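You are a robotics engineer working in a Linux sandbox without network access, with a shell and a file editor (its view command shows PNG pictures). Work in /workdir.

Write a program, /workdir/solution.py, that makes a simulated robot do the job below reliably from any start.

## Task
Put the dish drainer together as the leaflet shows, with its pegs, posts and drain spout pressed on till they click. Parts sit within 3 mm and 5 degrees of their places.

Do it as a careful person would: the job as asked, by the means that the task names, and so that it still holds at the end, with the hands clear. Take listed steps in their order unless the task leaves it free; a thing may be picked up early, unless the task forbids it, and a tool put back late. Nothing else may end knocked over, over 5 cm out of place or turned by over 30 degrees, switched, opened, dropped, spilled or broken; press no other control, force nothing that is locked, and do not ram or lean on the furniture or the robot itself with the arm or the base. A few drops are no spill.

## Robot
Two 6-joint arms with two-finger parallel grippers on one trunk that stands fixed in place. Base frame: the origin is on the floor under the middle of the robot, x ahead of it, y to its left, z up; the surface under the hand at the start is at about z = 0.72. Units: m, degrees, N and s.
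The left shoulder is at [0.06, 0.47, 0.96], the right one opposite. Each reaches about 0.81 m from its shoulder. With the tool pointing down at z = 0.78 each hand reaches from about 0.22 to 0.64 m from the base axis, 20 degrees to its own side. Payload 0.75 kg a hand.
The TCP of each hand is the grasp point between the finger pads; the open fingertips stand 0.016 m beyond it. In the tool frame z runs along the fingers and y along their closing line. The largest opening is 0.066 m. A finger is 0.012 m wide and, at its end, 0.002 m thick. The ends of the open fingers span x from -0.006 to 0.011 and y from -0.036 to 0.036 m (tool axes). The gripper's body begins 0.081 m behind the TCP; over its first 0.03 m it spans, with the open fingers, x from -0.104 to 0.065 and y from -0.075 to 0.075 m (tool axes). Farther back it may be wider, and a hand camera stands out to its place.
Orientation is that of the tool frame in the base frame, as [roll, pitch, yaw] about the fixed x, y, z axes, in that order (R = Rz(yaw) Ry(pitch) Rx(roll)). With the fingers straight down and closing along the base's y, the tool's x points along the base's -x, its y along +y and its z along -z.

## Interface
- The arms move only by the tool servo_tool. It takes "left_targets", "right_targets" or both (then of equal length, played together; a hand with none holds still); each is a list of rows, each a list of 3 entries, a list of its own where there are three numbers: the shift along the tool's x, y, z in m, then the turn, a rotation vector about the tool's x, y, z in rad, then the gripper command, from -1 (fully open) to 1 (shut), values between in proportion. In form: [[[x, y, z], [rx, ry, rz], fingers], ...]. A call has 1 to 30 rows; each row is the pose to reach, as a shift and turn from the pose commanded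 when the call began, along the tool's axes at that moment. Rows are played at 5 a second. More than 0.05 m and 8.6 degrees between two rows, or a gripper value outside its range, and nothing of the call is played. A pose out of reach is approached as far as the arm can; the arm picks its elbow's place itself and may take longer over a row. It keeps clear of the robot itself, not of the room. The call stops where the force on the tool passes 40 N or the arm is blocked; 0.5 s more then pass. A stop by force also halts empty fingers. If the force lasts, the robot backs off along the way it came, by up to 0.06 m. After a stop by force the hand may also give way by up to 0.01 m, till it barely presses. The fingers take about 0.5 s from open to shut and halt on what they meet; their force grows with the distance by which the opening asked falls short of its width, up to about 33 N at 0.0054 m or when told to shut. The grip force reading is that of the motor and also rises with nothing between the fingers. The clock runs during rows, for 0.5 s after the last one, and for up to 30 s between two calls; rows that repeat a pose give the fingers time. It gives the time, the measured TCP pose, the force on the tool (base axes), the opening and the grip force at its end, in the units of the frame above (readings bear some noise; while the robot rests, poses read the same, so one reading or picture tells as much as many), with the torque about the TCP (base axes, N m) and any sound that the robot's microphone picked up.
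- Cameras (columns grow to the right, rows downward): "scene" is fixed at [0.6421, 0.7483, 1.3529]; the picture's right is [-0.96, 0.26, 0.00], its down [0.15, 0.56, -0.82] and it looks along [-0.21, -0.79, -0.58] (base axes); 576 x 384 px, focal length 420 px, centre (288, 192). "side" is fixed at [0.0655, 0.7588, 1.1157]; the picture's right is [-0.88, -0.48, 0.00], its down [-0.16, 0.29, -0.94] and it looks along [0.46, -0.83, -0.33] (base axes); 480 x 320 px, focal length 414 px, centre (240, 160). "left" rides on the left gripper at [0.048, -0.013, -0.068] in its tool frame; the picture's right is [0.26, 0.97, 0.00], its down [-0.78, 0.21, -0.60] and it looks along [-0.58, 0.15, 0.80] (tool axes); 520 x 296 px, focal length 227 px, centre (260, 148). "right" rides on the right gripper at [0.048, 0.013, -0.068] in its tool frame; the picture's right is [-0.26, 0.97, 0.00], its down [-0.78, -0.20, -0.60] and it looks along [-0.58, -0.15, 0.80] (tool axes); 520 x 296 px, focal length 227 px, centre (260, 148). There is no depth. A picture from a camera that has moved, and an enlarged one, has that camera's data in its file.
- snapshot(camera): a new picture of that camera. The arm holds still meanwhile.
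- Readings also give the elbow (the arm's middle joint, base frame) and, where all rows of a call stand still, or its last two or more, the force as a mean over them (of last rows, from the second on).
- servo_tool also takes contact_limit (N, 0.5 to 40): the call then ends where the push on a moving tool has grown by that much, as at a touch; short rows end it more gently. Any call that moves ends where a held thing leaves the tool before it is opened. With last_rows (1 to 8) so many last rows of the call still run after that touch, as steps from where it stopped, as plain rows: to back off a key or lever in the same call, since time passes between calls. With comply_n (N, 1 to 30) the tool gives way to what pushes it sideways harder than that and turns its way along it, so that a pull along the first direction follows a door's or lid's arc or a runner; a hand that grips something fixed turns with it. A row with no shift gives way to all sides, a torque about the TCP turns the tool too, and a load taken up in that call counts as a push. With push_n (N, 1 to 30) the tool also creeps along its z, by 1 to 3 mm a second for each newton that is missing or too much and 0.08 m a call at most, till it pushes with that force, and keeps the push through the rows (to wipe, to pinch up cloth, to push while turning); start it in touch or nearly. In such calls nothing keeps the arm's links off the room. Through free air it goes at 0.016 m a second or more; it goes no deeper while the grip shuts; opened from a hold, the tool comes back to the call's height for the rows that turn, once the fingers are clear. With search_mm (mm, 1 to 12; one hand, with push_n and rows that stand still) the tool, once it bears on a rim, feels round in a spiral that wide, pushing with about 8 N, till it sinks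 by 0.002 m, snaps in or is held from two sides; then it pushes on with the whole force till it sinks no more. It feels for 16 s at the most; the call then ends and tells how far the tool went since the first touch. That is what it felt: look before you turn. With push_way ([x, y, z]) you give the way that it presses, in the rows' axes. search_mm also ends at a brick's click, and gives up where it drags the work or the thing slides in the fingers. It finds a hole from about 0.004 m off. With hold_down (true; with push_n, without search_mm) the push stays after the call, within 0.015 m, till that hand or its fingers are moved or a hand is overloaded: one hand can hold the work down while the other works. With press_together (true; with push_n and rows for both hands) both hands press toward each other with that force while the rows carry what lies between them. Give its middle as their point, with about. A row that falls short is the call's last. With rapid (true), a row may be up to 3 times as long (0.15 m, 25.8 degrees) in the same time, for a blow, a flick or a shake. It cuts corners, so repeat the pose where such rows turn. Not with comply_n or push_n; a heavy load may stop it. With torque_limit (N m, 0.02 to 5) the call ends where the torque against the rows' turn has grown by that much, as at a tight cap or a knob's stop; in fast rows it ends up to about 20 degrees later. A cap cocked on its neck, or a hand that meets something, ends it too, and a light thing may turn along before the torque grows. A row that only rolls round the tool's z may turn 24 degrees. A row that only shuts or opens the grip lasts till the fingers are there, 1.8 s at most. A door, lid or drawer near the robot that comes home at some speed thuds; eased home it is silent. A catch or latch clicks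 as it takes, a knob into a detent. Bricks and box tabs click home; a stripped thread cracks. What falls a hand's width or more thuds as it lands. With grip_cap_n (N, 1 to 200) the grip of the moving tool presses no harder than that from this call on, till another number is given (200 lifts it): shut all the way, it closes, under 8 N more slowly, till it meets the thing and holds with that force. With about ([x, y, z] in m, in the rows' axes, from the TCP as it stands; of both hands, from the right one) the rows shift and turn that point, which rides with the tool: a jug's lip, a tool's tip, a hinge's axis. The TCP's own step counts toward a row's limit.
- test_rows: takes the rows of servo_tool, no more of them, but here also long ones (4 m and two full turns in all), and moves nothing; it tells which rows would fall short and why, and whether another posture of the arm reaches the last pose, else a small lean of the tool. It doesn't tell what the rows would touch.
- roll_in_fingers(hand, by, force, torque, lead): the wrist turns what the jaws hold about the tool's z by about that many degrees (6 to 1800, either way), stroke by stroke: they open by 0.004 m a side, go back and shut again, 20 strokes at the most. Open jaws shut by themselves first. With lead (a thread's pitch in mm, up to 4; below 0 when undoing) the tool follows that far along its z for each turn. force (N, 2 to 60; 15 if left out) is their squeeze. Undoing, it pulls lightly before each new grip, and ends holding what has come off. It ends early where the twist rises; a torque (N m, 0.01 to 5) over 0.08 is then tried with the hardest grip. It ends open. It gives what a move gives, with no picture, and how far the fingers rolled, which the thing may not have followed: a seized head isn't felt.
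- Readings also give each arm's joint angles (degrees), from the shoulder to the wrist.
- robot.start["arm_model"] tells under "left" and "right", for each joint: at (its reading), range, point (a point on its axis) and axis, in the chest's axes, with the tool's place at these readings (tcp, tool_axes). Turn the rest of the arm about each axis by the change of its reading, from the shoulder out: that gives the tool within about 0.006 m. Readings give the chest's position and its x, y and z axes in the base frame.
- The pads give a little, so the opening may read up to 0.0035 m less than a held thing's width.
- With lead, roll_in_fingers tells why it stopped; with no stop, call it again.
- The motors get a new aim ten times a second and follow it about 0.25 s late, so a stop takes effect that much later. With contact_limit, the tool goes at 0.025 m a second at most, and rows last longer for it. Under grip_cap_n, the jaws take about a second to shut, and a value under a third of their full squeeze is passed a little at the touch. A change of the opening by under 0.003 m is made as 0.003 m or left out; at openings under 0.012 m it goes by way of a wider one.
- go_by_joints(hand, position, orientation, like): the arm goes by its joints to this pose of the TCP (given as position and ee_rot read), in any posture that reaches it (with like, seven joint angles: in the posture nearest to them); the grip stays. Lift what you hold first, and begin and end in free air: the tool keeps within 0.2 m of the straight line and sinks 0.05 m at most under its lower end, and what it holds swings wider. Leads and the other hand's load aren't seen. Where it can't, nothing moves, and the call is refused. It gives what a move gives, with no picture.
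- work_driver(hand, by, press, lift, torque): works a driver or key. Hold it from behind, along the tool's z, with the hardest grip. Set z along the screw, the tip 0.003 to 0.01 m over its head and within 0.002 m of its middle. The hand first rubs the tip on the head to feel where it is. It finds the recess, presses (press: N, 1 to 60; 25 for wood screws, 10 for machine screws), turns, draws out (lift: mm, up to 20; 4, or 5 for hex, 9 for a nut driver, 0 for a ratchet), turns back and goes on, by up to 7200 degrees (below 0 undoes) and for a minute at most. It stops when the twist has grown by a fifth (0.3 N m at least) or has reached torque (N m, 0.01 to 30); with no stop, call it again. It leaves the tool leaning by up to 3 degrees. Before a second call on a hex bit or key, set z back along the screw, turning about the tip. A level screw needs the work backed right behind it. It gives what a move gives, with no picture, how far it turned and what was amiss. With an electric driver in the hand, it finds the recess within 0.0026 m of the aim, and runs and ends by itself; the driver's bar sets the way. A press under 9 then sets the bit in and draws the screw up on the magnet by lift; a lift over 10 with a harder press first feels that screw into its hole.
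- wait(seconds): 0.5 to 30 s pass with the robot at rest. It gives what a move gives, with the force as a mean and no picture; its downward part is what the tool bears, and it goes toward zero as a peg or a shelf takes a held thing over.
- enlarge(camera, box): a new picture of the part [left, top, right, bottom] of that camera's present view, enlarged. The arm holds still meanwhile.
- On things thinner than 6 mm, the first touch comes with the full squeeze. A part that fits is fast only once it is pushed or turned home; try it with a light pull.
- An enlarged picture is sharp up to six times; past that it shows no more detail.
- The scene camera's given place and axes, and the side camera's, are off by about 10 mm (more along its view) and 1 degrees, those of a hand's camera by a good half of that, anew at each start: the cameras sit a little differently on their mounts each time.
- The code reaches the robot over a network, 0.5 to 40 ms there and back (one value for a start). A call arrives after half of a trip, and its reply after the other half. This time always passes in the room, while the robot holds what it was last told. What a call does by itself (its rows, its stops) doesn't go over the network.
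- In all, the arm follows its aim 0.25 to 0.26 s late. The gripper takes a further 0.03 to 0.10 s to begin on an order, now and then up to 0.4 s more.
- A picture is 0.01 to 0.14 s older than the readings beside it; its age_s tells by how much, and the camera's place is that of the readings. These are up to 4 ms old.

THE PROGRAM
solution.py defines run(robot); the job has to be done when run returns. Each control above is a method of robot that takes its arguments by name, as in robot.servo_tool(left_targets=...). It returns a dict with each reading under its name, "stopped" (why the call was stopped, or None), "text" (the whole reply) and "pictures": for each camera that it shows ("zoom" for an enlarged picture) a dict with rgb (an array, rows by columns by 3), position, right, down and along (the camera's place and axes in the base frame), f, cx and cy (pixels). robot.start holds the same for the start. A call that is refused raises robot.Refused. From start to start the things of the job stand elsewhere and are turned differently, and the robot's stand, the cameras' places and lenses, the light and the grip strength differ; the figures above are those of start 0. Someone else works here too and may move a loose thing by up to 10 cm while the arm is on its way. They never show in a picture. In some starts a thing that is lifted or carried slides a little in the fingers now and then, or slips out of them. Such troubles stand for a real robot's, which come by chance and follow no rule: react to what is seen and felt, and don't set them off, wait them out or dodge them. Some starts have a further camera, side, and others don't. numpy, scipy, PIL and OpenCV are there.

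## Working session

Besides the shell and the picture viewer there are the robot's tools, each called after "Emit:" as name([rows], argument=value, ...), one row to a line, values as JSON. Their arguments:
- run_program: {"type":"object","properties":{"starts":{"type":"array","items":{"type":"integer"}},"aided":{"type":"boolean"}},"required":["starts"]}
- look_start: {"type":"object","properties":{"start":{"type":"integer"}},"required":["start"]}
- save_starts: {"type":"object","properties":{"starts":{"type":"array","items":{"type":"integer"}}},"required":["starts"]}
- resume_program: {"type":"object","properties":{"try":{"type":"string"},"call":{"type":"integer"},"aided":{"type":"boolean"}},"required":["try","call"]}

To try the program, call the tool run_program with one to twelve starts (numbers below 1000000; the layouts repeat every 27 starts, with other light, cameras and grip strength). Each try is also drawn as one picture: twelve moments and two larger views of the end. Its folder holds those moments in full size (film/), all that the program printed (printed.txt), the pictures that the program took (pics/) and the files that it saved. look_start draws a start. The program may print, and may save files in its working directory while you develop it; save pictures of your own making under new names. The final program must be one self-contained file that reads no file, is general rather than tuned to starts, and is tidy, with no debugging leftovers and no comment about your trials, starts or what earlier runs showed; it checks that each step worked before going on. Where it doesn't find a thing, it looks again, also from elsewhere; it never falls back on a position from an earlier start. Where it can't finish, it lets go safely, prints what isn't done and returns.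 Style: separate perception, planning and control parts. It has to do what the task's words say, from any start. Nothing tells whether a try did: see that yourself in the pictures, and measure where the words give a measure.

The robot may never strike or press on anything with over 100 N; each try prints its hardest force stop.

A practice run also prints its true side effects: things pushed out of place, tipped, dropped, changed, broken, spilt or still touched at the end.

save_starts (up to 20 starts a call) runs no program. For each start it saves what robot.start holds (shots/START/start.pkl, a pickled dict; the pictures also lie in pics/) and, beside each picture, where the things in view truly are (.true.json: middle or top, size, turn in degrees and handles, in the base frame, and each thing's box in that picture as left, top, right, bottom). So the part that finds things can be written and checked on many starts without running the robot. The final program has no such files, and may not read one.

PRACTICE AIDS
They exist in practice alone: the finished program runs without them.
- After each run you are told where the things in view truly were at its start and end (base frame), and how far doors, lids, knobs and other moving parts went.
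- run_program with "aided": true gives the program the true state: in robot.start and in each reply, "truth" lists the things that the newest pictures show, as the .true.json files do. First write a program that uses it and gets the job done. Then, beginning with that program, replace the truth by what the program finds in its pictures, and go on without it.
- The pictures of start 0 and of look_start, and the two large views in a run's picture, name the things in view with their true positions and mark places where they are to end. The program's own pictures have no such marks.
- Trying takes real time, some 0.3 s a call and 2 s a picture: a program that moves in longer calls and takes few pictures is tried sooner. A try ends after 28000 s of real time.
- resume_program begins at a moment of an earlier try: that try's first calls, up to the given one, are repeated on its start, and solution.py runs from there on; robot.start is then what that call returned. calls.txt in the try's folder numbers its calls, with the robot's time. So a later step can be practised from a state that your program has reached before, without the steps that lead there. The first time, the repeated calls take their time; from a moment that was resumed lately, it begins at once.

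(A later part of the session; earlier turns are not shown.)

```bash
cd /workdir; ls; wc -l src/*.py exp/*.py; cat src/a_geom.py src/b_arm.py src/c_shape.py
```

```text
exp
pics
runs
shots
solution.py
src
start0
tmp
  105 src/a_geom.py
   48 src/b_arm.py
  137 src/c_shape.py
  184 src/d_models.py
  100 src/e_belief.py
  150 src/f_vision.py
  125 src/g_scene.py
   57 src/j_parts.py
  255 src/k_plan.py
   99 src/m_control.py
   50 exp/collect.py
   48 exp/dev.py
  174 exp/eng0.py
   26 exp/fine.py
   39 exp/grip.py
   37 exp/kin0.py
  122 exp/models0.py
   38 exp/press.py
   38 exp/steps.py
 1832 total
import collections
import functools
import itertools
import math
import re

import cv2
import numpy as np
from scipy import ndimage
from scipy.spatial import ConvexHull
from scipy.spatial.distance import cdist
from scipy.spatial.transform import Rotation

# =============================================================================
# Geometry: poses are 4 x 4 matrices, lengths are in metres, angles in radians.
# =============================================================================

MM = 1e-3
DEG = math.pi / 180
X, Y, Z = np.eye(3)


def unit(v):
    v = np.asarray(v, float)
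    return v / np.maximum(np.linalg.norm(v, axis=-1, keepdims=True), 1e-12)


def norm(v):
    return float(np.linalg.norm(v))


def wrap(angle, period=2 * math.pi):
    return (angle + period / 2) % period - period / 2


def rot(vector):
    """The rotation matrix of a rotation vector."""
    return cv2.Rodrigues(np.asarray(vector, float))[0]


def rotvec(matrix):
    return Rotation.from_matrix(matrix[:3, :3]).as_rotvec()


def pose(position=(0, 0, 0), rotation=None):
    T = np.eye(4)
    T[:3, 3] = position
    if rotation is not None:
        T[:3, :3] = rotation
    return T


def flat_pose(x, y, z, yaw):
    return pose((x, y, z), rot(Z * yaw))


def yaw_of(T):
    return math.atan2(T[1, 0], T[0, 0])


def inv(T):
    return pose(-T[:3, :3].T @ T[:3, 3], T[:3, :3].T)


def apply(T, points):
    return np.asarray(points, float) @ T[:3, :3].T + T[:3, 3]


def shifted(T, shift):
    return pose(T[:3, 3] + shift, T[:3, :3])


def nudged(T, step):
    """T shifted by step[:3] and turned about its own origin by step[3:], in outer axes."""
    return pose(T[:3, 3] + step[:3], rot(step[3:]) @ T[:3, :3])


def between(A, B):
    """The step that nudges pose A onto pose B."""
    return np.r_[B[:3, 3] - A[:3, 3], rotvec(B[:3, :3] @ A[:3, :3].T)]


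def skew(v):
    return np.array([[0, -v[2], v[1]], [v[2], 0, -v[0]], [-v[1], v[0], 0]])


def turn_onto(a, b):
    """The least rotation that takes direction a to direction b."""
    a, b = unit(a), unit(b)
    axis = np.cross(a, b)
    if norm(axis) < 1e-9:
        axis = np.cross(a, X if abs(a[0]) < 0.9 else Y) * 1e-9
    return rot(unit(axis) * math.atan2(norm(np.cross(a, b)), a @ b))


def angle_between(a, b):
    return math.acos(np.clip(unit(a) @ unit(b), -1, 1))


def twists(T):
    """Takes a small step of T in its own axes to the shift at the origin and the turn that it amounts to."""
    matrix = np.zeros((6, 6))
    matrix[:3, :3] = matrix[3:, 3:] = T[:3, :3]
    matrix[:3, 3:] = skew(T[:3, 3]) @ T[:3, :3]
    return matrix


# =============================================================================
# Arm kinematics, in the frame of the arm's shoulder.
# =============================================================================

SHOULDERS = {"left": pose((0.06, 0.47, 0.96)), "right": pose((0.06, -0.47, 0.96))}
UPPER_ARM, FOREARM, HAND = np.array([0.05955, 0, 0.3]), 0.3, 0.19974
FLANGE = pose(X * HAND, rot(Y * math.pi / 2))
JOINT_AXES = (Z, Y, Y, X, Y, X)
JOINT_ORIGINS = (pose(), pose(), pose(UPPER_ARM, rot(-Y * math.pi / 2)), pose(X * FOREARM), pose(), pose())


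def link_frames(joints):
    """The poses of the six links and, last, of the tool."""
    frames = [pose()]
    for origin, axis, angle in zip(JOINT_ORIGINS, JOINT_AXES, joints):
        frames.append(frames[-1] @ origin @ pose(rotation=rot(axis * angle)))
    return frames[1:] + [frames[-1] @ FLANGE]


def tool_pose(joints):
    return link_frames(joints)[-1]


def jacobian(joints, point):
    """How a point that rides with the tool shifts and turns with each joint."""
    frames = np.array(link_frames(joints)[:6])
    axes = np.einsum("kij,kj->ki", frames[:, :3, :3], JOINT_AXES)
    return np.c_[np.cross(axes, point - frames[:, :3, 3]), axes].T


def solve_joints(tools):
    """Joint angles for one tool pose or a stack of them; NaN where out of reach."""
    wrist = tools[..., :3, 3] - HAND * tools[..., :3, 2]
    span, upper = np.linalg.norm(wrist, axis=-1), norm(UPPER_ARM)
    with np.errstate(invalid="ignore"):
        at_shoulder = np.arccos((upper ** 2 + span ** 2 - FOREARM ** 2) / (2 * upper * span))
        at_elbow = np.arccos((upper ** 2 + FOREARM ** 2 - span ** 2) / (2 * upper * FOREARM))
    waist = np.arctan2(wrist[..., 1], wrist[..., 0])
    rise = np.arcsin(wrist[..., 2] / span) + at_shoulder
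    shoulder = math.atan2(UPPER_ARM[2], UPPER_ARM[0]) - rise
    dip = math.pi - at_elbow - rise
    along = np.stack([np.cos(waist) * np.cos(dip), np.sin(waist) * np.cos(dip), -np.sin(dip)], -1)
    across = np.stack([-np.sin(waist), np.cos(waist), 0 * waist], -1)
    M = np.stack([along, across, np.cross(along, across)], -2) @ tools[..., :3, :3] @ FLANGE[:3, :3].T
    return np.stack([waist, shoulder, dip - shoulder + math.pi / 2, np.arctan2(M[..., 1, 0], -M[..., 2, 0]),
                     np.arccos(np.clip(M[..., 0, 0], -1, 1)), np.arctan2(M[..., 0, 1], M[..., 0, 2])], -1)


# =============================================================================
# Shapes: convex solids (what hides and what collides) and edges (what shows).
# =============================================================================

BLANK, TEAL, YELLOW, ORANGE, WOOD, WHITE, METAL, GREY, BLACK, PAPER = range(10)
FACES = 12


class Solids:
    """A set of convex solids, each bounded by planes, with points along their edges."""

    def __init__(self, normals, offsets, centres, radii, paints, wire):
        self.normals, self.offsets, self.centres = normals, offsets, centres
        self.radii, self.paints, self.wire = radii, paints, wire

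    @staticmethod
    def hull(corners, paint):
        planes = ConvexHull(corners).equations
        planes = planes[~np.tril(planes[:, :3] @ planes[:, :3].T > 1 - 1e-7, -1).any(1)]
        on_plane = (np.abs(corners @ planes[:, :3].T + planes[:, 3]) < 1e-7).astype(int)
        wire = [np.linspace(corners[i], corners[j], int(norm(corners[i] - corners[j]) / (5 * MM)) + 2)[1:-1]
                for i, j in zip(*np.nonzero(np.tril(on_plane @ on_plane.T, -1) >= 2))]
        planes = np.resize(planes, (1, FACES, 4))
        centre = corners.mean(0, keepdims=True)
        return Solids(planes[..., :3], planes[..., 3], centre, np.linalg.norm(corners - centre, axis=1).max()[None],
                      np.array([paint]), np.vstack([corners] + wire))

    @staticmethod
    def join(sets):
        return Solids(*(np.concatenate(column) for column in zip(*(vars(s).values() for s in sets))))

    def moved(self, T):
        normals = self.normals @ T[:3, :3].T
        return Solids(normals, self.offsets - normals @ T[:3, 3], apply(T, self.centres), self.radii, self.paints,
                      apply(T, self.wire))

    def near(self, point, radius):
        """Only what lies within a radius of a point."""
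        keep = np.linalg.norm(self.centres - point, axis=1) < self.radii + radius
        return Solids(self.normals[keep], self.offsets[keep], self.centres[keep], self.radii[keep], self.paints[keep],
                      self.wire[cdist([point], self.wire)[0] < radius])

    def cast(self, eye, rays, shrink=0.0):
        """How far each ray goes (in its own lengths) till it meets a solid, and that solid's paint."""
        depth, paint = np.full(len(rays), np.inf), np.full(len(rays), BLANK)
        centres = self.centres - eye
        tangent = np.sum(centres ** 2, 1) - self.radii ** 2
        m, n = np.nonzero(centres @ unit(rays).T > np.where(tangent > 0, np.sqrt(np.abs(tangent)), -np.inf)[:, None])
        slope = np.einsum("kfi,ki->kf", self.normals[m], rays[n]) + 1e-12
        crossing = -(self.normals @ eye + self.offsets + shrink)[m] / slope
        enter, leave = np.where(slope < 0, crossing, -np.inf).max(1), np.where(slope > 0, crossing, np.inf).min(1)
        hits = np.nonzero((enter > 0) & (enter < leave))[0]
        hits = hits[np.argsort(-enter[hits])]
        depth[n[hits]], paint[n[hits]] = enter[hits], self.paints[m[hits]]
        return depth, paint

    def distance(self, points, limit):
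        """The least distance of the points from the solids (below 0: inside), up to a limit."""
        m, n = np.nonzero(cdist(self.centres, points) < self.radii[:, None] + limit)
        return (np.einsum("kfi,ki->kf", self.normals[m], points[n]) + self.offsets[m]).max(1).min(initial=limit)

    def gap(self, other, limit):
        middle = self.centres.mean(0)
        other = other.near(middle, np.linalg.norm(self.wire - middle, axis=1).max() + limit)
        return min(self.distance(other.wire, limit), other.distance(self.wire, limit))


class Shape:
    """A model built in millimetres. Edges with a radius are the outlines of round bars."""

    def __init__(self, paint):
        self.paint, self._edges, self._solids = paint, [], []

    def edge(self, points, tangents, radius):
        n = len(points)
        for side in (1, -1) if np.any(radius) else (1,):
            self._edges.append(np.c_[points * MM, np.broadcast_to(unit(tangents), (n, 3)),
                                     np.broadcast_to(side * radius, n) * MM, np.full(n, self.paint)])

    def line(self, a, b, n, radius=0.0, end_radius=None):
        share = (np.arange(n) + 0.5) / max(n, 1)
        way = np.subtract(b, a)
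        self.edge(a + share[:, None] * way, way, radius + ((end_radius or radius) - radius) * share)

    def arc(self, centre, u, v, size, n, radius=0.0, span=2 * math.pi):
        angle = (np.arange(n)[:, None] + 0.5) / n * span
        self.edge(centre + size * (np.cos(angle) * u + np.sin(angle) * v),
                  np.cos(angle) * v - np.sin(angle) * u, radius)

    def ring(self, centre, size, n, axis=Z):
        self.arc(centre, *turn_onto(Z, axis).T[:2], size, n)

    def outline(self, half_x, half_y, z, corner, counts, radius=0.0):
        """A level rectangle with round corners."""
        for s in (1, -1):
            self.line((corner - half_x, s * half_y, z), (half_x - corner, s * half_y, z), counts[0], radius)
            self.line((s * half_x, corner - half_y, z), (s * half_x, half_y - corner, z), counts[1], radius)
            for t in (1, -1):
                centre = (s * (half_x - corner), t * (half_y - corner), z)
                self.arc(centre, s * X, t * Y, corner, counts[2], radius, math.pi / 2)

    def solid(self, corners):
        self._solids.append(Solids.hull(np.array(corners, float) * MM, self.paint))

    def rod(self, a, b, radius, n=0, end_radius=None):
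        self.line(a, b, n, radius, end_radius)
        angle = np.arange(FACES - 2) * 2 * math.pi / (FACES - 2)
        circle = np.c_[np.cos(angle), np.sin(angle)] @ turn_onto(Z, np.subtract(b, a)).T[:2]
        self.solid(np.r_[a + radius * circle, b + (end_radius or radius) * circle])

    def stud(self, x, y, foot, top, radius, n=3):
        self.rod((x, y, foot), (x, y, top), radius, n)
        self.ring((x, y, top), radius - 0.25, int(8 + 0.8 * radius))

    def block(self, a, b, counts=(0, 0, 0)):
        corners = np.array(list(itertools.product(*zip(a, b))), float)
        self.solid(corners)
        for axis, n in enumerate(counts):
            for start in corners[corners[:, axis] == a[axis]]:
                self.line(start, start + np.eye(3)[axis] * (b[axis] - a[axis]), n)

    def done(self):
        edges = np.vstack(self._edges)
        self.points, self.tangents, self.radii, self.paints = edges[:, :3], edges[:, 3:6], edges[:, 6:7], edges[:, 7]
        self.solids = Solids.join(self._solids)
        self.middle = (self.solids.wire.min(0) + self.solids.wire.max(0)) / 2
        return self

    def contour(self, eye):
        """The edge points as they show from an eye."""
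        out = eye - self.points
        out -= self.tangents * np.sum(out * self.tangents, 1, keepdims=True)
        sine = np.minimum(np.abs(self.radii) / (np.linalg.norm(out, axis=1, keepdims=True) + 1e-9), 1)
        aside = np.cross(self.tangents, unit(out))
        return self.points + np.abs(self.radii) * sine * unit(out) + self.radii * np.sqrt(1 - sine ** 2) * aside
```

```bash
cd /workdir; cat src/d_models.py src/e_belief.py
```

```text
# =============================================================================
# Models of the kit, its holders and the robot. A part goes home along its own -z.
# =============================================================================

SIGNS = (1, -1)
TRAY_FLOOR = 16
HOOP_ROWS = (14, 46, 78, 110)
PEG_STUDS = ((40, -34), (-40, -34), (-40, -108))
CORNERS = ((90, 145), (-90, 145), (90, -145), (-90, -145))
CUP_FRAME = np.array([34, -110, 0])
NIPPLE = np.array([-45, -164, 23.3])


def tray_shape():
    s = Shape(TEAL)
    s.outline(103.55, 158.4, 32.8, 12, (24, 38, 4), 1.3)
    s.outline(101.65, 156.6, 22, 9, (16, 26, 3), 3.15)
    s.solid([(a * x, b * y, z) for a in SIGNS for b in SIGNS for x, y in ((103, 150), (95, 158)) for z in (13, 16)])
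    for a in SIGNS:
        s.block((a * 104.6, -147, 15), (a * 102.4, 147, 33.6))
        s.block((-92, a * 159.5, 15), (92, a * 157.3, 33.6))
        for y in HOOP_ROWS:
            s.stud(a * 45, y, TRAY_FLOOR, 32.7, 7.4)
            s.ring((a * 45, y, 32.7), 3.45, 10)
        s.block(CUP_FRAME + (-31.55, a * 31.55, 15), CUP_FRAME + (31.55, a * 28.6, 27.6), (10, 0, 0))
        for b in SIGNS:
            s.block(CUP_FRAME + (b * 31.55, a * 28.6, 15), CUP_FRAME + (b * 28.6, a * 12, 27.6), (0, 3, 1))
            s.rod((a * 92, b * 147, 16), (a * 92, b * 147, 32.4), 12.5)
    for x, y in CORNERS:
        s.stud(x, y, TRAY_FLOOR, 33.4, 11)
        s.stud(x, y, 33.4, 47.8, 4, 4)
    for x, y in PEG_STUDS:
        s.stud(x, y, TRAY_FLOOR, 20.2, 10.9, 1)
        s.stud(x, y, 20.2, 34.5, 4.85, 4)
    s.rod(NIPPLE + 5 * Y, NIPPLE, 10, 2)
    s.ring(NIPPLE, 10, 16, Y)
    s.rod(NIPPLE, NIPPLE - 13.6 * Y, 6.35, 5)
    s.ring(NIPPLE - 13.6 * Y, 6, 14, Y)
    return s.done()


def hoop_shape():
    s = Shape(METAL)
    for a in SIGNS:
        s.rod((a * 45, 0, 0), (a * 45, 0, 65.6), 2.9, 16)
        s.ring((a * 45, 0, 0), 2.6, 6)
        s.arc((a * 22.6, 0, 65.6), a * X, Z, 22.4, 7, 2.9, math.pi / 2)
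        bend = [(a * (22.6 + 22.4 * math.cos(t)), 0, 65.6 + 22.4 * math.sin(t)) for t in np.linspace(0, 1.7, 5)]
        for start, end in zip(bend, bend[1:]):
            s.rod(start, end, 2.6)
    s.paint = GREY
    s.rod((-19.8, 0, 88), (19.8, 0, 88), 5.9, 12)
    for a in SIGNS:
        s.ring((a * 19.8, 0, 88), 5.6, 14, X)
    return s.done()


def peg_shape():
    s = Shape(YELLOW)
    s.ring((0, 0, 0), 9.25, 18)
    s.rod((0, 0, 0), (0, 0, 16), 9.45, 4)
    s.rod((0, 0, 16), (0, 0, 94.7), 9.45, 20, 7.2)
    s.arc((0, 0, 94.7), X, Y, 1.9, 14, 5.3)
    s.rod((0, 0, 94.7), (0, 0, 99.7), 7.2, 0, 3.7)
    return s.done()


def post_shape():
    s = Shape(WHITE)
    s.ring((0, 0, 0), 7.8, 18)
    s.stud(0, 0, 0, 70, 8, 20)
    s.stud(0, 0, 70, 86.3, 4.1, 4)
    return s.done()


def cup_shape():
    s = Shape(WHITE)
    s.outline(26.6, 26.6, 74.1, 4.3, (10, 10, 2), 1.2)
    s.outline(27, 27, 1, 4.5, (8, 8, 1), 1)
    s.block((-26, -26, 0), (26, 26, 3))
    for a in SIGNS:
        s.block((a * 27.8, -24, 0.5), (a * 25.5, 24, 74.6))
        s.block((-24, a * 27.8, 0.5), (24, a * 25.5, 74.6))
        for b in SIGNS:
            s.line((a * 22.4, b * 22.4, 0), (a * 22.4, b * 22.4, 74), 10, 5.5)
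            s.rod((a * 22.4, b * 22.4, 0.5), (a * 22.4, b * 22.4, 70), 5.5)
            s.block((a * 3, b * 26, 2), (a * 5, b * 21.1, 71.3), (1, 2, 8))
    return s.done()


def divider_shape():
    s = Shape(ORANGE)
    s.block((-1.85, -24.15, 0), (1.85, 24.15, 74), (1, 10, 14))
    s.block((-5.65, -13.4, 74), (5.65, 13.4, 91.3), (3, 8, 5))
    return s.done()


def spout_shape():
    s = Shape(GREY)
    s.ring((0, 0, 0), 10.1, 20)
    s.stud(0, 0, 0, 15.4, 10.35, 7)
    s.stud(0, 0, 15.4, 49.7, 8.3, 12)
    return s.done()


def rail_shape():
    s = Shape(METAL)
    s.block((-156.8, -9.8, 0), (156.8, 9.8, 12.5), (40, 5, 2))
    for a in SIGNS:
        s.ring((a * 145, 0, 12.5), 4.9, 16)
    return s.done()


def peg_board_shape():
    s = Shape(WOOD)
    s.block((-44.8, -109.8, 0), (44.8, 109.8, 7.7), (12, 26, 1))
    return s.done()


def hoop_board_shape():
    s = Shape(WOOD)
    s.block((-59.9, -67.8, 0), (59.9, 67.8, 7.7), (16, 18, 1))
    for x, y in itertools.product((-45, 45), (-48, -16, 16, 48)):
        s.stud(x, y, 7.7, 24.7, 7.5)
    return s.done()


def divider_stand_shape():
    s = Shape(WOOD)
    s.block((-18, -30, 0), (18, 30, 7.7), (6, 10, 1))
    for a in SIGNS:
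        s.block((a * 3, -30, 7.7), (a * 9, 30, 25), (1, 8, 2))
    return s.done()


def leaflet_shape():
    s = Shape(PAPER)
    sheet = [(0, -210, 4), (0, 210, 4), (191, 210, 232), (191, -210, 232)]
    for start, end in zip(sheet, sheet[1:] + sheet[:1]):
        s.line(start, end, 24)
    s.solid(sheet + [(x + 3, y, z - 3) for x, y, z in sheet])
    return s.done()


def finger_shape(side):
    """In the tool's axes, with the pad at y = 0."""
    def section(back):
        return np.array([(x, side * y, 15.55 - back) for x in (-1.26 - 0.355 * back, 8.6 + 0.203 * back)
                         for y in (0.1 * back, min(2.1 + 0.436 * back, 27))])
    s = Shape(BLACK)
    tip = section(0)
    for start, end in zip(tip, section(28)):
        s.line(start, end, 10)
    for i, j, n in ((0, 2, 4), (1, 3, 4), (0, 1, 1), (2, 3, 1)):
        s.line(tip[i], tip[j], n)
    s.solid(np.r_[tip, section(57)])
    s.block((-27, side * 5.7, -41.5), (24, side * 29, -75))
    return s.done()


def palm_shape(camera_y):
    s = Shape(BLACK)
    s.block((-22, -76, -73), (22, 76, -97))
    s.block((-40, -45, -92), (40, 45, -98))
    s.block((42, camera_y - 11, -68), (66, camera_y + 11, -90))
    s.solid([(x, y, z) for y in (-25, 25) for x, z in ((-100, -95), (-112, -120), (-72, -140), (-28, -132), (-28, -110))])
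    s.rod((0, 0, -97), (0, 0, -225), 35)
    return s.done()


def limb_shape(end, radius):
    s = Shape(BLACK)
    for k in range(3):
        s.rod(end / MM * k / 3, end / MM * (k + 1) / 3, radius)
    return s.done()


SHAPES = {"tray": tray_shape(), "hoop": hoop_shape(), "peg": peg_shape(), "post": post_shape(), "cup": cup_shape(),
          "divider": divider_shape(), "spout": spout_shape(), "rail": rail_shape(), "peg board": peg_board_shape(),
          "hoop board": hoop_board_shape(), "divider stand": divider_stand_shape(), "leaflet": leaflet_shape(),
          "finger": finger_shape(1), "thumb": finger_shape(-1), "left palm": palm_shape(-14),
          "right palm": palm_shape(14), "upper arm": limb_shape(UPPER_ARM, 50), "forearm": limb_shape(X * FOREARM, 34)}


# =============================================================================
# Perception, 1: one Gaussian belief over the errors of arms, cameras and things.
# =============================================================================

def spread(millimetres, degrees):
    return np.r_[np.broadcast_to(millimetres, 3) * MM, np.broadcast_to(degrees, 3) * DEG]


class Frame:
    """A pose relative to a parent frame, or to the robot's base."""

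    def __init__(self, local, parent=None):
        self.local, self.parent, self.slot = local, parent, None

    @property
    def pose(self):
        return self.parent.pose @ self.local if self.parent else self.local

    def own_effect(self):
        return twists(self.pose)

    def correct(self, step):
        self.local = self.local @ pose(step[:3], rot(step[3:]))


class Joints(Frame):
    """An arm: its joints stand off their readings by unknown offsets."""

    def __init__(self, parent):
        super().__init__(pose(), parent)
        self.angles, self.offsets = np.zeros(6), np.zeros(6)

    def read(self, angles):
        self.angles = angles
        self.local = tool_pose(angles + self.offsets)

    def own_effect(self):
        return twists(self.parent.pose) @ jacobian(self.angles + self.offsets, np.zeros(3))

    def correct(self, step):
        self.offsets = self.offsets + step
        self.read(self.angles)


class Thing(Frame):
    def __init__(self, kind, local, parent=None):
        super().__init__(local, parent)
        self.kind, self.shape = kind, SHAPES[kind]

    @property
    def middle(self):
        return apply(self.pose, self.shape.middle)

    def solids(self):
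        return self.shape.solids.moved(self.pose)


def solids_of(things):
    return Solids.join([thing.solids() for thing in things])


class Belief:
    def __init__(self):
        self.frames, self.cov = [], np.zeros((0, 0))

    def track(self, frame, sigmas, about=None):
        """Begins to estimate a frame afresh."""
        if frame.slot is None:
            frame.slot = slice(len(self.cov), len(self.cov) + 6)
            self.frames.append(frame)
            self.cov = np.pad(self.cov, (0, 6))
        self.loosen(frame, sigmas, about, keep=0.0)
        return frame

    def loosen(self, frame, sigmas, about=None, keep=1.0):
        """Lets a frame have moved by so much, along and round the axes of the pose 'about'."""
        own = np.diag(sigmas) if about is None else twists(inv(frame.pose) @ about) * sigmas
        self.cov[frame.slot] *= keep
        self.cov[:, frame.slot] *= keep
        self.cov[frame.slot, frame.slot] += own @ own.T

    def effect(self, frame):
        """How the frame moves with each of the errors."""
        matrix = np.zeros((6, len(self.cov)))
        while frame:
            if frame.slot:
                matrix[:, frame.slot] = frame.own_effect()
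            frame = frame.parent
        return matrix

    def doubt(self, frame, other, point):
        """The covariance of a point's place in one frame as against another."""
        rows = np.c_[np.eye(3), -skew(point)] @ (self.effect(frame) - self.effect(other))
        return rows @ self.cov @ rows.T

    def correct(self, step):
        for frame in self.frames:
            frame.correct(step[frame.slot])
```

```bash
cd /workdir; cat src/f_vision.py src/g_scene.py
```

```text
# =============================================================================
# Perception, 2: matching the edges of the models with those in the pictures.
# =============================================================================

def paint_of(rgb):
    red, green, blue = np.moveaxis(np.log(rgb + 4), -1, 0)
    redness, yellowness = red - green, green - blue
    warmth = redness + yellowness
    return np.select([redness < -0.36, (redness > 0.46) & (warmth > 0.93), (warmth > 0.8) & (yellowness > 2.6 * redness),
                      warmth > 0.45, rgb.max(-1) < 58], [TEAL, ORANGE, YELLOW, WOOD, BLACK], BLANK)


# How well the paint of a model (row) goes with the paint that a pixel seems to have (column).
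LIKENESS = np.array([
    # blank teal yellow orange wood white metal grey black
    [1.0, 0.0, 0.1, 0.1, 0.4, 0, 0, 0, 0.3],
    [0.0, 1.0, 0.0, 0.0, 0.0, 0, 0, 0, 0.2],
    [0.0, 0.0, 1.0, 0.3, 0.3, 0, 0, 0, 0.0],
    [0.0, 0.0, 0.3, 1.0, 0.3, 0, 0, 0, 0.0],
    [0.3, 0.0, 0.3, 0.5, 1.0, 0, 0, 0, 0.3],
    [1.0, 0.0, 0.0, 0.0, 0.3, 0, 0, 0, 0.1],
    [1.0, 0.3, 0.1, 0.1, 0.5, 0, 0, 0, 0.7],
    [0.8, 0.0, 0.0, 0.0, 0.1, 0, 0, 0, 1.0],
    [0.5, 0.0, 0.0, 0.0, 0.0, 0, 0, 0, 1.0],
    [1.0, 0.2, 0.1, 0.1, 0.1, 0, 0, 0, 0.1]])
STRESS_HUE = (2 * np.eye(3) - 1 / 3).astype(np.float32)
DARK = np.isin(np.arange(10), (GREY, BLACK)).astype(int)


class Picture:
    def __init__(self, shot, camera):
        self.camera, self.f = camera, shot["f"]
        self.centre = np.array([shot["cx"], shot["cy"]]) - 0.5
        self.size = np.array(shot["rgb"].shape[1::-1])
        self.rgb = cv2.GaussianBlur(shot["rgb"].astype(np.float32), (0, 0), 0.7)

    def project(self, points):
        """The pixels and depths of points."""
        local = apply(inv(self.camera.pose), points)
        return local[..., :2] / np.maximum(local[..., 2:], MM) * self.f + self.centre, local[..., 2]

    def rays(self, pixels):
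        return np.c_[(pixels - self.centre) / self.f, np.ones(len(pixels))] @ self.camera.pose[:3, :3].T

    def holds(self, pixels, margin):
        return np.all((pixels > margin) & (pixels < self.size - 1 - margin), -1)

    def sample(self, pixels):
        return cv2.remap(self.rgb, pixels.astype(np.float32), None, cv2.INTER_LINEAR, borderMode=cv2.BORDER_REPLICATE)


class Match:
    """A thing's visible edge points in one picture, each with the steps in colour found across it."""
    MODEL_ERROR = spread(0.08, 0.05)

    def __init__(self, belief, picture, thing, solids, narrowing):
        self.picture, self.thing, self.count = picture, thing, 0
        T, camera = thing.pose, picture.camera.pose
        eye = camera[:3, 3]
        points = apply(T, thing.shape.contour(apply(inv(T), eye)))
        pixels, depth = picture.project(points)
        across = np.cross(unit(points - eye), thing.shape.tangents @ T[:3, :3].T) @ camera[:3, :3]
        seen = np.nonzero((depth > 0.02) & picture.holds(pixels, 3) & (np.linalg.norm(across, axis=1) > 0.2))[0]
        if len(seen) >= 6:
            seen = seen[solids.cast(eye, points[seen] - eye, 0.3 * MM)[0] > 1]
        if len(seen) < 6:
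            return
        points, pixels, across, scale = points[seen], pixels[seen], unit(across[seen, :2]), picture.f / depth[seen]
        slope = np.c_[across, -np.sum(across * (pixels - picture.centre), 1) / picture.f] @ camera[:3, :3].T
        rows = np.c_[slope, np.cross(points, slope)] * scale[:, None]
        self.effect = belief.effect(thing) - belief.effect(picture.camera)
        doubt = np.sqrt(np.sum(rows @ (self.effect @ belief.cov @ self.effect.T) * rows, 1).clip(0))
        sharp = np.hypot(0.7, 0.15 * MM * scale)
        width = np.maximum(doubt * narrowing, sharp)
        aside = across * np.maximum(2, 0.8 * MM * scale)[:, None]
        sides = np.array([solids.cast(eye, picture.rays(pixels + s * aside))[1] for s in (-1, 1)])
        use = (sides[0] != sides[1]) | ((width < 1.5 * MM * scale) & (sides[0] != BLACK))
        if use.sum() < 6:
            return
        self.count, self.indices, self.pixels = use.sum(), seen[use], pixels[use]
        self.rows, self.doubt, self.sharp = rows[use], doubt[use], sharp[use]
        error = twists(pose(points[use].mean(0))) * self.MODEL_ERROR
        self.error = error @ error.T
        self.find_steps(across[use], sides[:, use], width[use])

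    def find_steps(self, across, sides, width):
        reach = int(np.clip(2.5 * width.max(), 3, 70))
        offsets = np.arange(-reach - 3, reach + 4.0)
        grid = self.pixels[:, None] + offsets[:, None] * across[:, None]
        along = across[:, None, ::-1] * (1, -1)
        profile = sum(self.picture.sample(grid + k * along) for k in (-2.4, -1.2, 0, 1.2, 2.4)) / 5
        change = np.linalg.norm((profile[:, 2:] - profile[:, :-2]) @ STRESS_HUE, axis=2)
        before, here, after = change[:, 1:-3], change[:, 2:-2], change[:, 3:-1]
        level, paint = profile.max(2), paint_of(profile)
        contrast = here / (level[:, 3:-3] + 25)
        strength = np.clip((contrast - 0.035) / 0.15, 0, 1) * (here > before) * (here >= after)
        strength *= self.picture.holds(grid[:, 3:-3], 1)
        strength *= LIKENESS[sides[0][:, None], paint[:, 1:-5]] * LIKENESS[sides[1][:, None], paint[:, 5:-1]]
        strength[(DARK[sides[1]] - DARK[sides[0]])[:, None] * (level[:, 5:-1] - level[:, 1:-5]) > 0] *= 0.2
        places = offsets[3:-3] + np.clip((before - after) / np.minimum(before - 2 * here + after, -1e-6) / 2, -0.5, 0.5)
        best = np.argsort(-strength * (1 + contrast) * np.exp(-(places / width[:, None]) ** 2 / 8), 1)[:, :3]
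        self.places, self.strength = np.take_along_axis(places, best, 1), np.take_along_axis(strength, best, 1)

    def evidence(self, step, narrowing):
        """The information matrix and vector, with each point drawn to the steps that lie near it."""
        width = np.maximum(self.doubt * narrowing, self.sharp)
        miss = self.places - (self.rows @ (self.effect @ step))[:, None]
        pull = self.strength * np.exp(-0.5 * (miss / width[:, None]) ** 2)
        self.weights = pull.sum(1) / (pull.sum(1) + 0.15)
        weighted = self.rows.T * self.weights / (2 * width) ** 2
        matrix, vector = weighted @ self.rows, weighted @ ((pull * self.places).sum(1) / (pull.sum(1) + 1e-12))
        limit = self.effect.T @ np.linalg.inv(np.eye(6) + matrix @ self.error)
        return limit @ matrix @ self.effect, limit @ vector


NARROWINGS = ((1, 0.8, 0.6, 0.5), (0.4, 0.3, 0.22, 0.16), (0.12, 0.08, 0.05, 0.03), (0, 0, 0))
LEAST_SUPPORT = 0.3


def fit(belief, pictures, things, scenery):
    """Corrects the belief till the things' edges lie on those in the pictures. Gives the final matches."""
    size = len(belief.cov)
    moved = np.zeros(size)
    for stage in NARROWINGS:
        solids = solids_of(scenery)
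        matches = [Match(belief, picture, thing, solids, stage[0]) for picture in pictures for thing in things]
        matches = [match for match in matches if match.count]
        step = np.zeros(size)
        for narrowing in stage:
            matrix, vector = np.zeros((size, size)), np.zeros(size)
            for match in matches:
                more = match.evidence(step, narrowing)
                if narrowing or match.weights.mean() > LEAST_SUPPORT:
                    matrix += more[0]
                    vector += more[1]
            system = np.eye(size) + belief.cov @ matrix
            step = np.linalg.solve(system, belief.cov @ vector - moved)
        belief.correct(step)
        moved += step
    cov = np.linalg.solve(system, belief.cov)
    belief.cov = (cov + cov.T) / 2
    return matches


def support(matches, thing):
    """The share of a thing's visible edge points that the pictures bear out, and their number."""
    weights = np.concatenate([[]] + [match.weights for match in matches if match.thing is thing])
    return weights.sum() / max(len(weights), 1), len(weights)


# =============================================================================
# Perception, 3: the arms as they truly stand, and looking at things.
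# =============================================================================

TABLE_HEIGHT = 0.72
WIDEST = 0.066
SLACK = spread(0.4, 0.1)


def read_pose(reply, side):
    return pose(reply[side + "_position"], Rotation.from_euler("xyz", reply[side + "_ee_rot"], True).as_matrix())


def camera_pose(shot):
    u, _, v = np.linalg.svd(np.array([shot["right"], shot["down"], shot["along"]]).T)
    return pose(shot["position"], u @ v)


class Arm:
    """An arm's readings, and the chain of estimated errors that leads from them to its true pose."""

    def __init__(self, side, belief, start):
        self.side, self.belief = side, belief
        self.base = belief.track(Frame(SHOULDERS[side]), spread(6, 0.5))
        self.joints = belief.track(Joints(self.base), np.array([0.6, 0.6, 0.6, 2, 2, 2]) * DEG)
        self.tool = belief.track(Frame(pose(), self.joints), SLACK)
        mount = inv(read_pose(start, side)) @ camera_pose(start["pictures"][side])
        self.camera = belief.track(Frame(mount, self.tool), spread(5, 0.6))
        self.fingers = [Thing(kind, pose(), self.tool) for kind in ("finger", "thumb")]
        self.limbs = [Thing(kind, pose(), self.base) for kind in ("upper arm", "forearm")]
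        self.body = self.fingers + self.limbs + [Thing(side + " palm", pose(), self.tool)]
        self.held = None
        self.read(start)

    @property
    def angles(self):
        return self.joints.angles

    def read(self, reply):
        angles = np.delete(reply[self.side + "_joint angles"], 2) * DEG
        if self.side == "left":
            angles *= (-1, 1, 1, -1, 1, -1)
        # The tool's pose is told more finely than the joints are.
        tool, weights = tool_pose(angles), 1 / spread(0.04, 0.03)
        J = jacobian(angles, tool[:3, 3]) * weights[:, None]
        error = between(tool, inv(SHOULDERS[self.side]) @ read_pose(reply, self.side)) * weights
        angles += np.linalg.solve(J.T @ J + np.eye(6) / (0.04 * DEG) ** 2, J.T @ error)

        keep = math.exp(-norm(angles - self.angles) / (25 * DEG))
        self.joints.read(angles)
        self.tool.local = nudged(pose(), keep * between(pose(), self.tool.local))
        self.belief.loosen(self.tool, SLACK * math.sqrt(1 - keep ** 2), keep=keep)
        self.width, self.force = reply[self.side + "_gripper_width"], np.array(reply[self.side + "_ft_force"])
        for finger, sign in zip(self.fingers, SIGNS):
            finger.local = pose(sign * Y * self.width / 2)
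        links = link_frames(angles + self.joints.offsets)
        self.limbs[0].local, self.limbs[1].local = links[1], links[3]

    def angles_for(self, tools):
        return solve_joints(inv(self.base.pose) @ tools @ inv(self.tool.local)) - self.joints.offsets

    def tool_at(self, angles):
        return self.base.pose @ tool_pose(angles + self.joints.offsets) @ self.tool.local


class Scene:
    """All that is known of the robot and the things on the table."""

    def __init__(self, robot):
        self.robot, self.belief, self.things = robot, Belief(), []
        self.shots = robot.start["pictures"]
        self.table = self.belief.track(Frame(pose(Z * TABLE_HEIGHT)), spread((0, 0, 8), 0))
        self.arms = [Arm(side, self.belief, robot.start) for side in SHOULDERS]
        self.cameras = {arm.side: arm.camera for arm in self.arms}
        for name in ("scene", "side"):
            if name in self.shots:
                self.cameras[name] = self.belief.track(Frame(camera_pose(self.shots[name])), spread((12, 12, 20), 1.2))

    def other(self, arm):
        return self.arms[arm is self.arms[0]]

    def add(self, kind, T, sigmas, parent=None):
        parent = parent or self.table
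        self.things.append(self.belief.track(Thing(kind, inv(parent.pose) @ T, parent), sigmas))
        return self.things[-1]

    def attach(self, thing, parent, T, sigmas, about=None):
        """From now on the thing rides with another frame, at about the pose T."""
        thing.parent, thing.local = parent, inv(parent.pose) @ T
        self.belief.track(thing, sigmas, about)
        for arm in self.arms:
            if parent is arm.tool or arm.held is thing:
                arm.held = thing if parent is arm.tool else None

    def scenery(self):
        return self.things + [part for arm in self.arms for part in arm.body]

    def shoot(self, name, points=None):
        """A picture that is enlarged to the points, or None if that camera sees too few of them."""
        camera, shot = self.cameras[name], self.shots[name]
        if points is None:
            return Picture(self.robot.snapshot(camera=name)["pictures"][name], camera)
        size = np.array(shot["rgb"].shape[1::-1])
        local = apply(inv(camera.pose), points)
        pixels = local[:, :2] / np.maximum(local[:, 2:], MM) * shot["f"] + (shot["cx"], shot["cy"])
        eye = camera.pose[:3, 3]
        short = (1 - solids_of(self.scenery()).cast(eye, points - eye)[0]) * np.linalg.norm(local, axis=1)
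        seen = np.all((pixels > 0) & (pixels < size), 1) & (short < 25 * MM)
        if seen.mean() < 0.2:
            return None
        low, high = pixels[seen].min(0), pixels[seen].max(0)
        margin = 16 * MM * shot["f"] / local[seen, 2].mean()
        box = np.round(size * np.clip(((high - low + margin) / size).max(), 1 / 6, 1))
        corner = np.clip(np.round((low + high - box) / 2), 0, size - box)
        reply = self.robot.enlarge(camera=name, box=[int(v) for v in np.r_[corner, corner + box]])
        return Picture(reply["pictures"]["zoom"], camera)

    def fit(self, pictures):
        things = self.things + [finger for arm in self.arms for finger in arm.fingers]
        return fit(self.belief, [picture for picture in pictures if picture], things, self.scenery())

    def look(self, points, names=None):
        return self.fit([self.shoot(name, points) for name in names or self.cameras])
```

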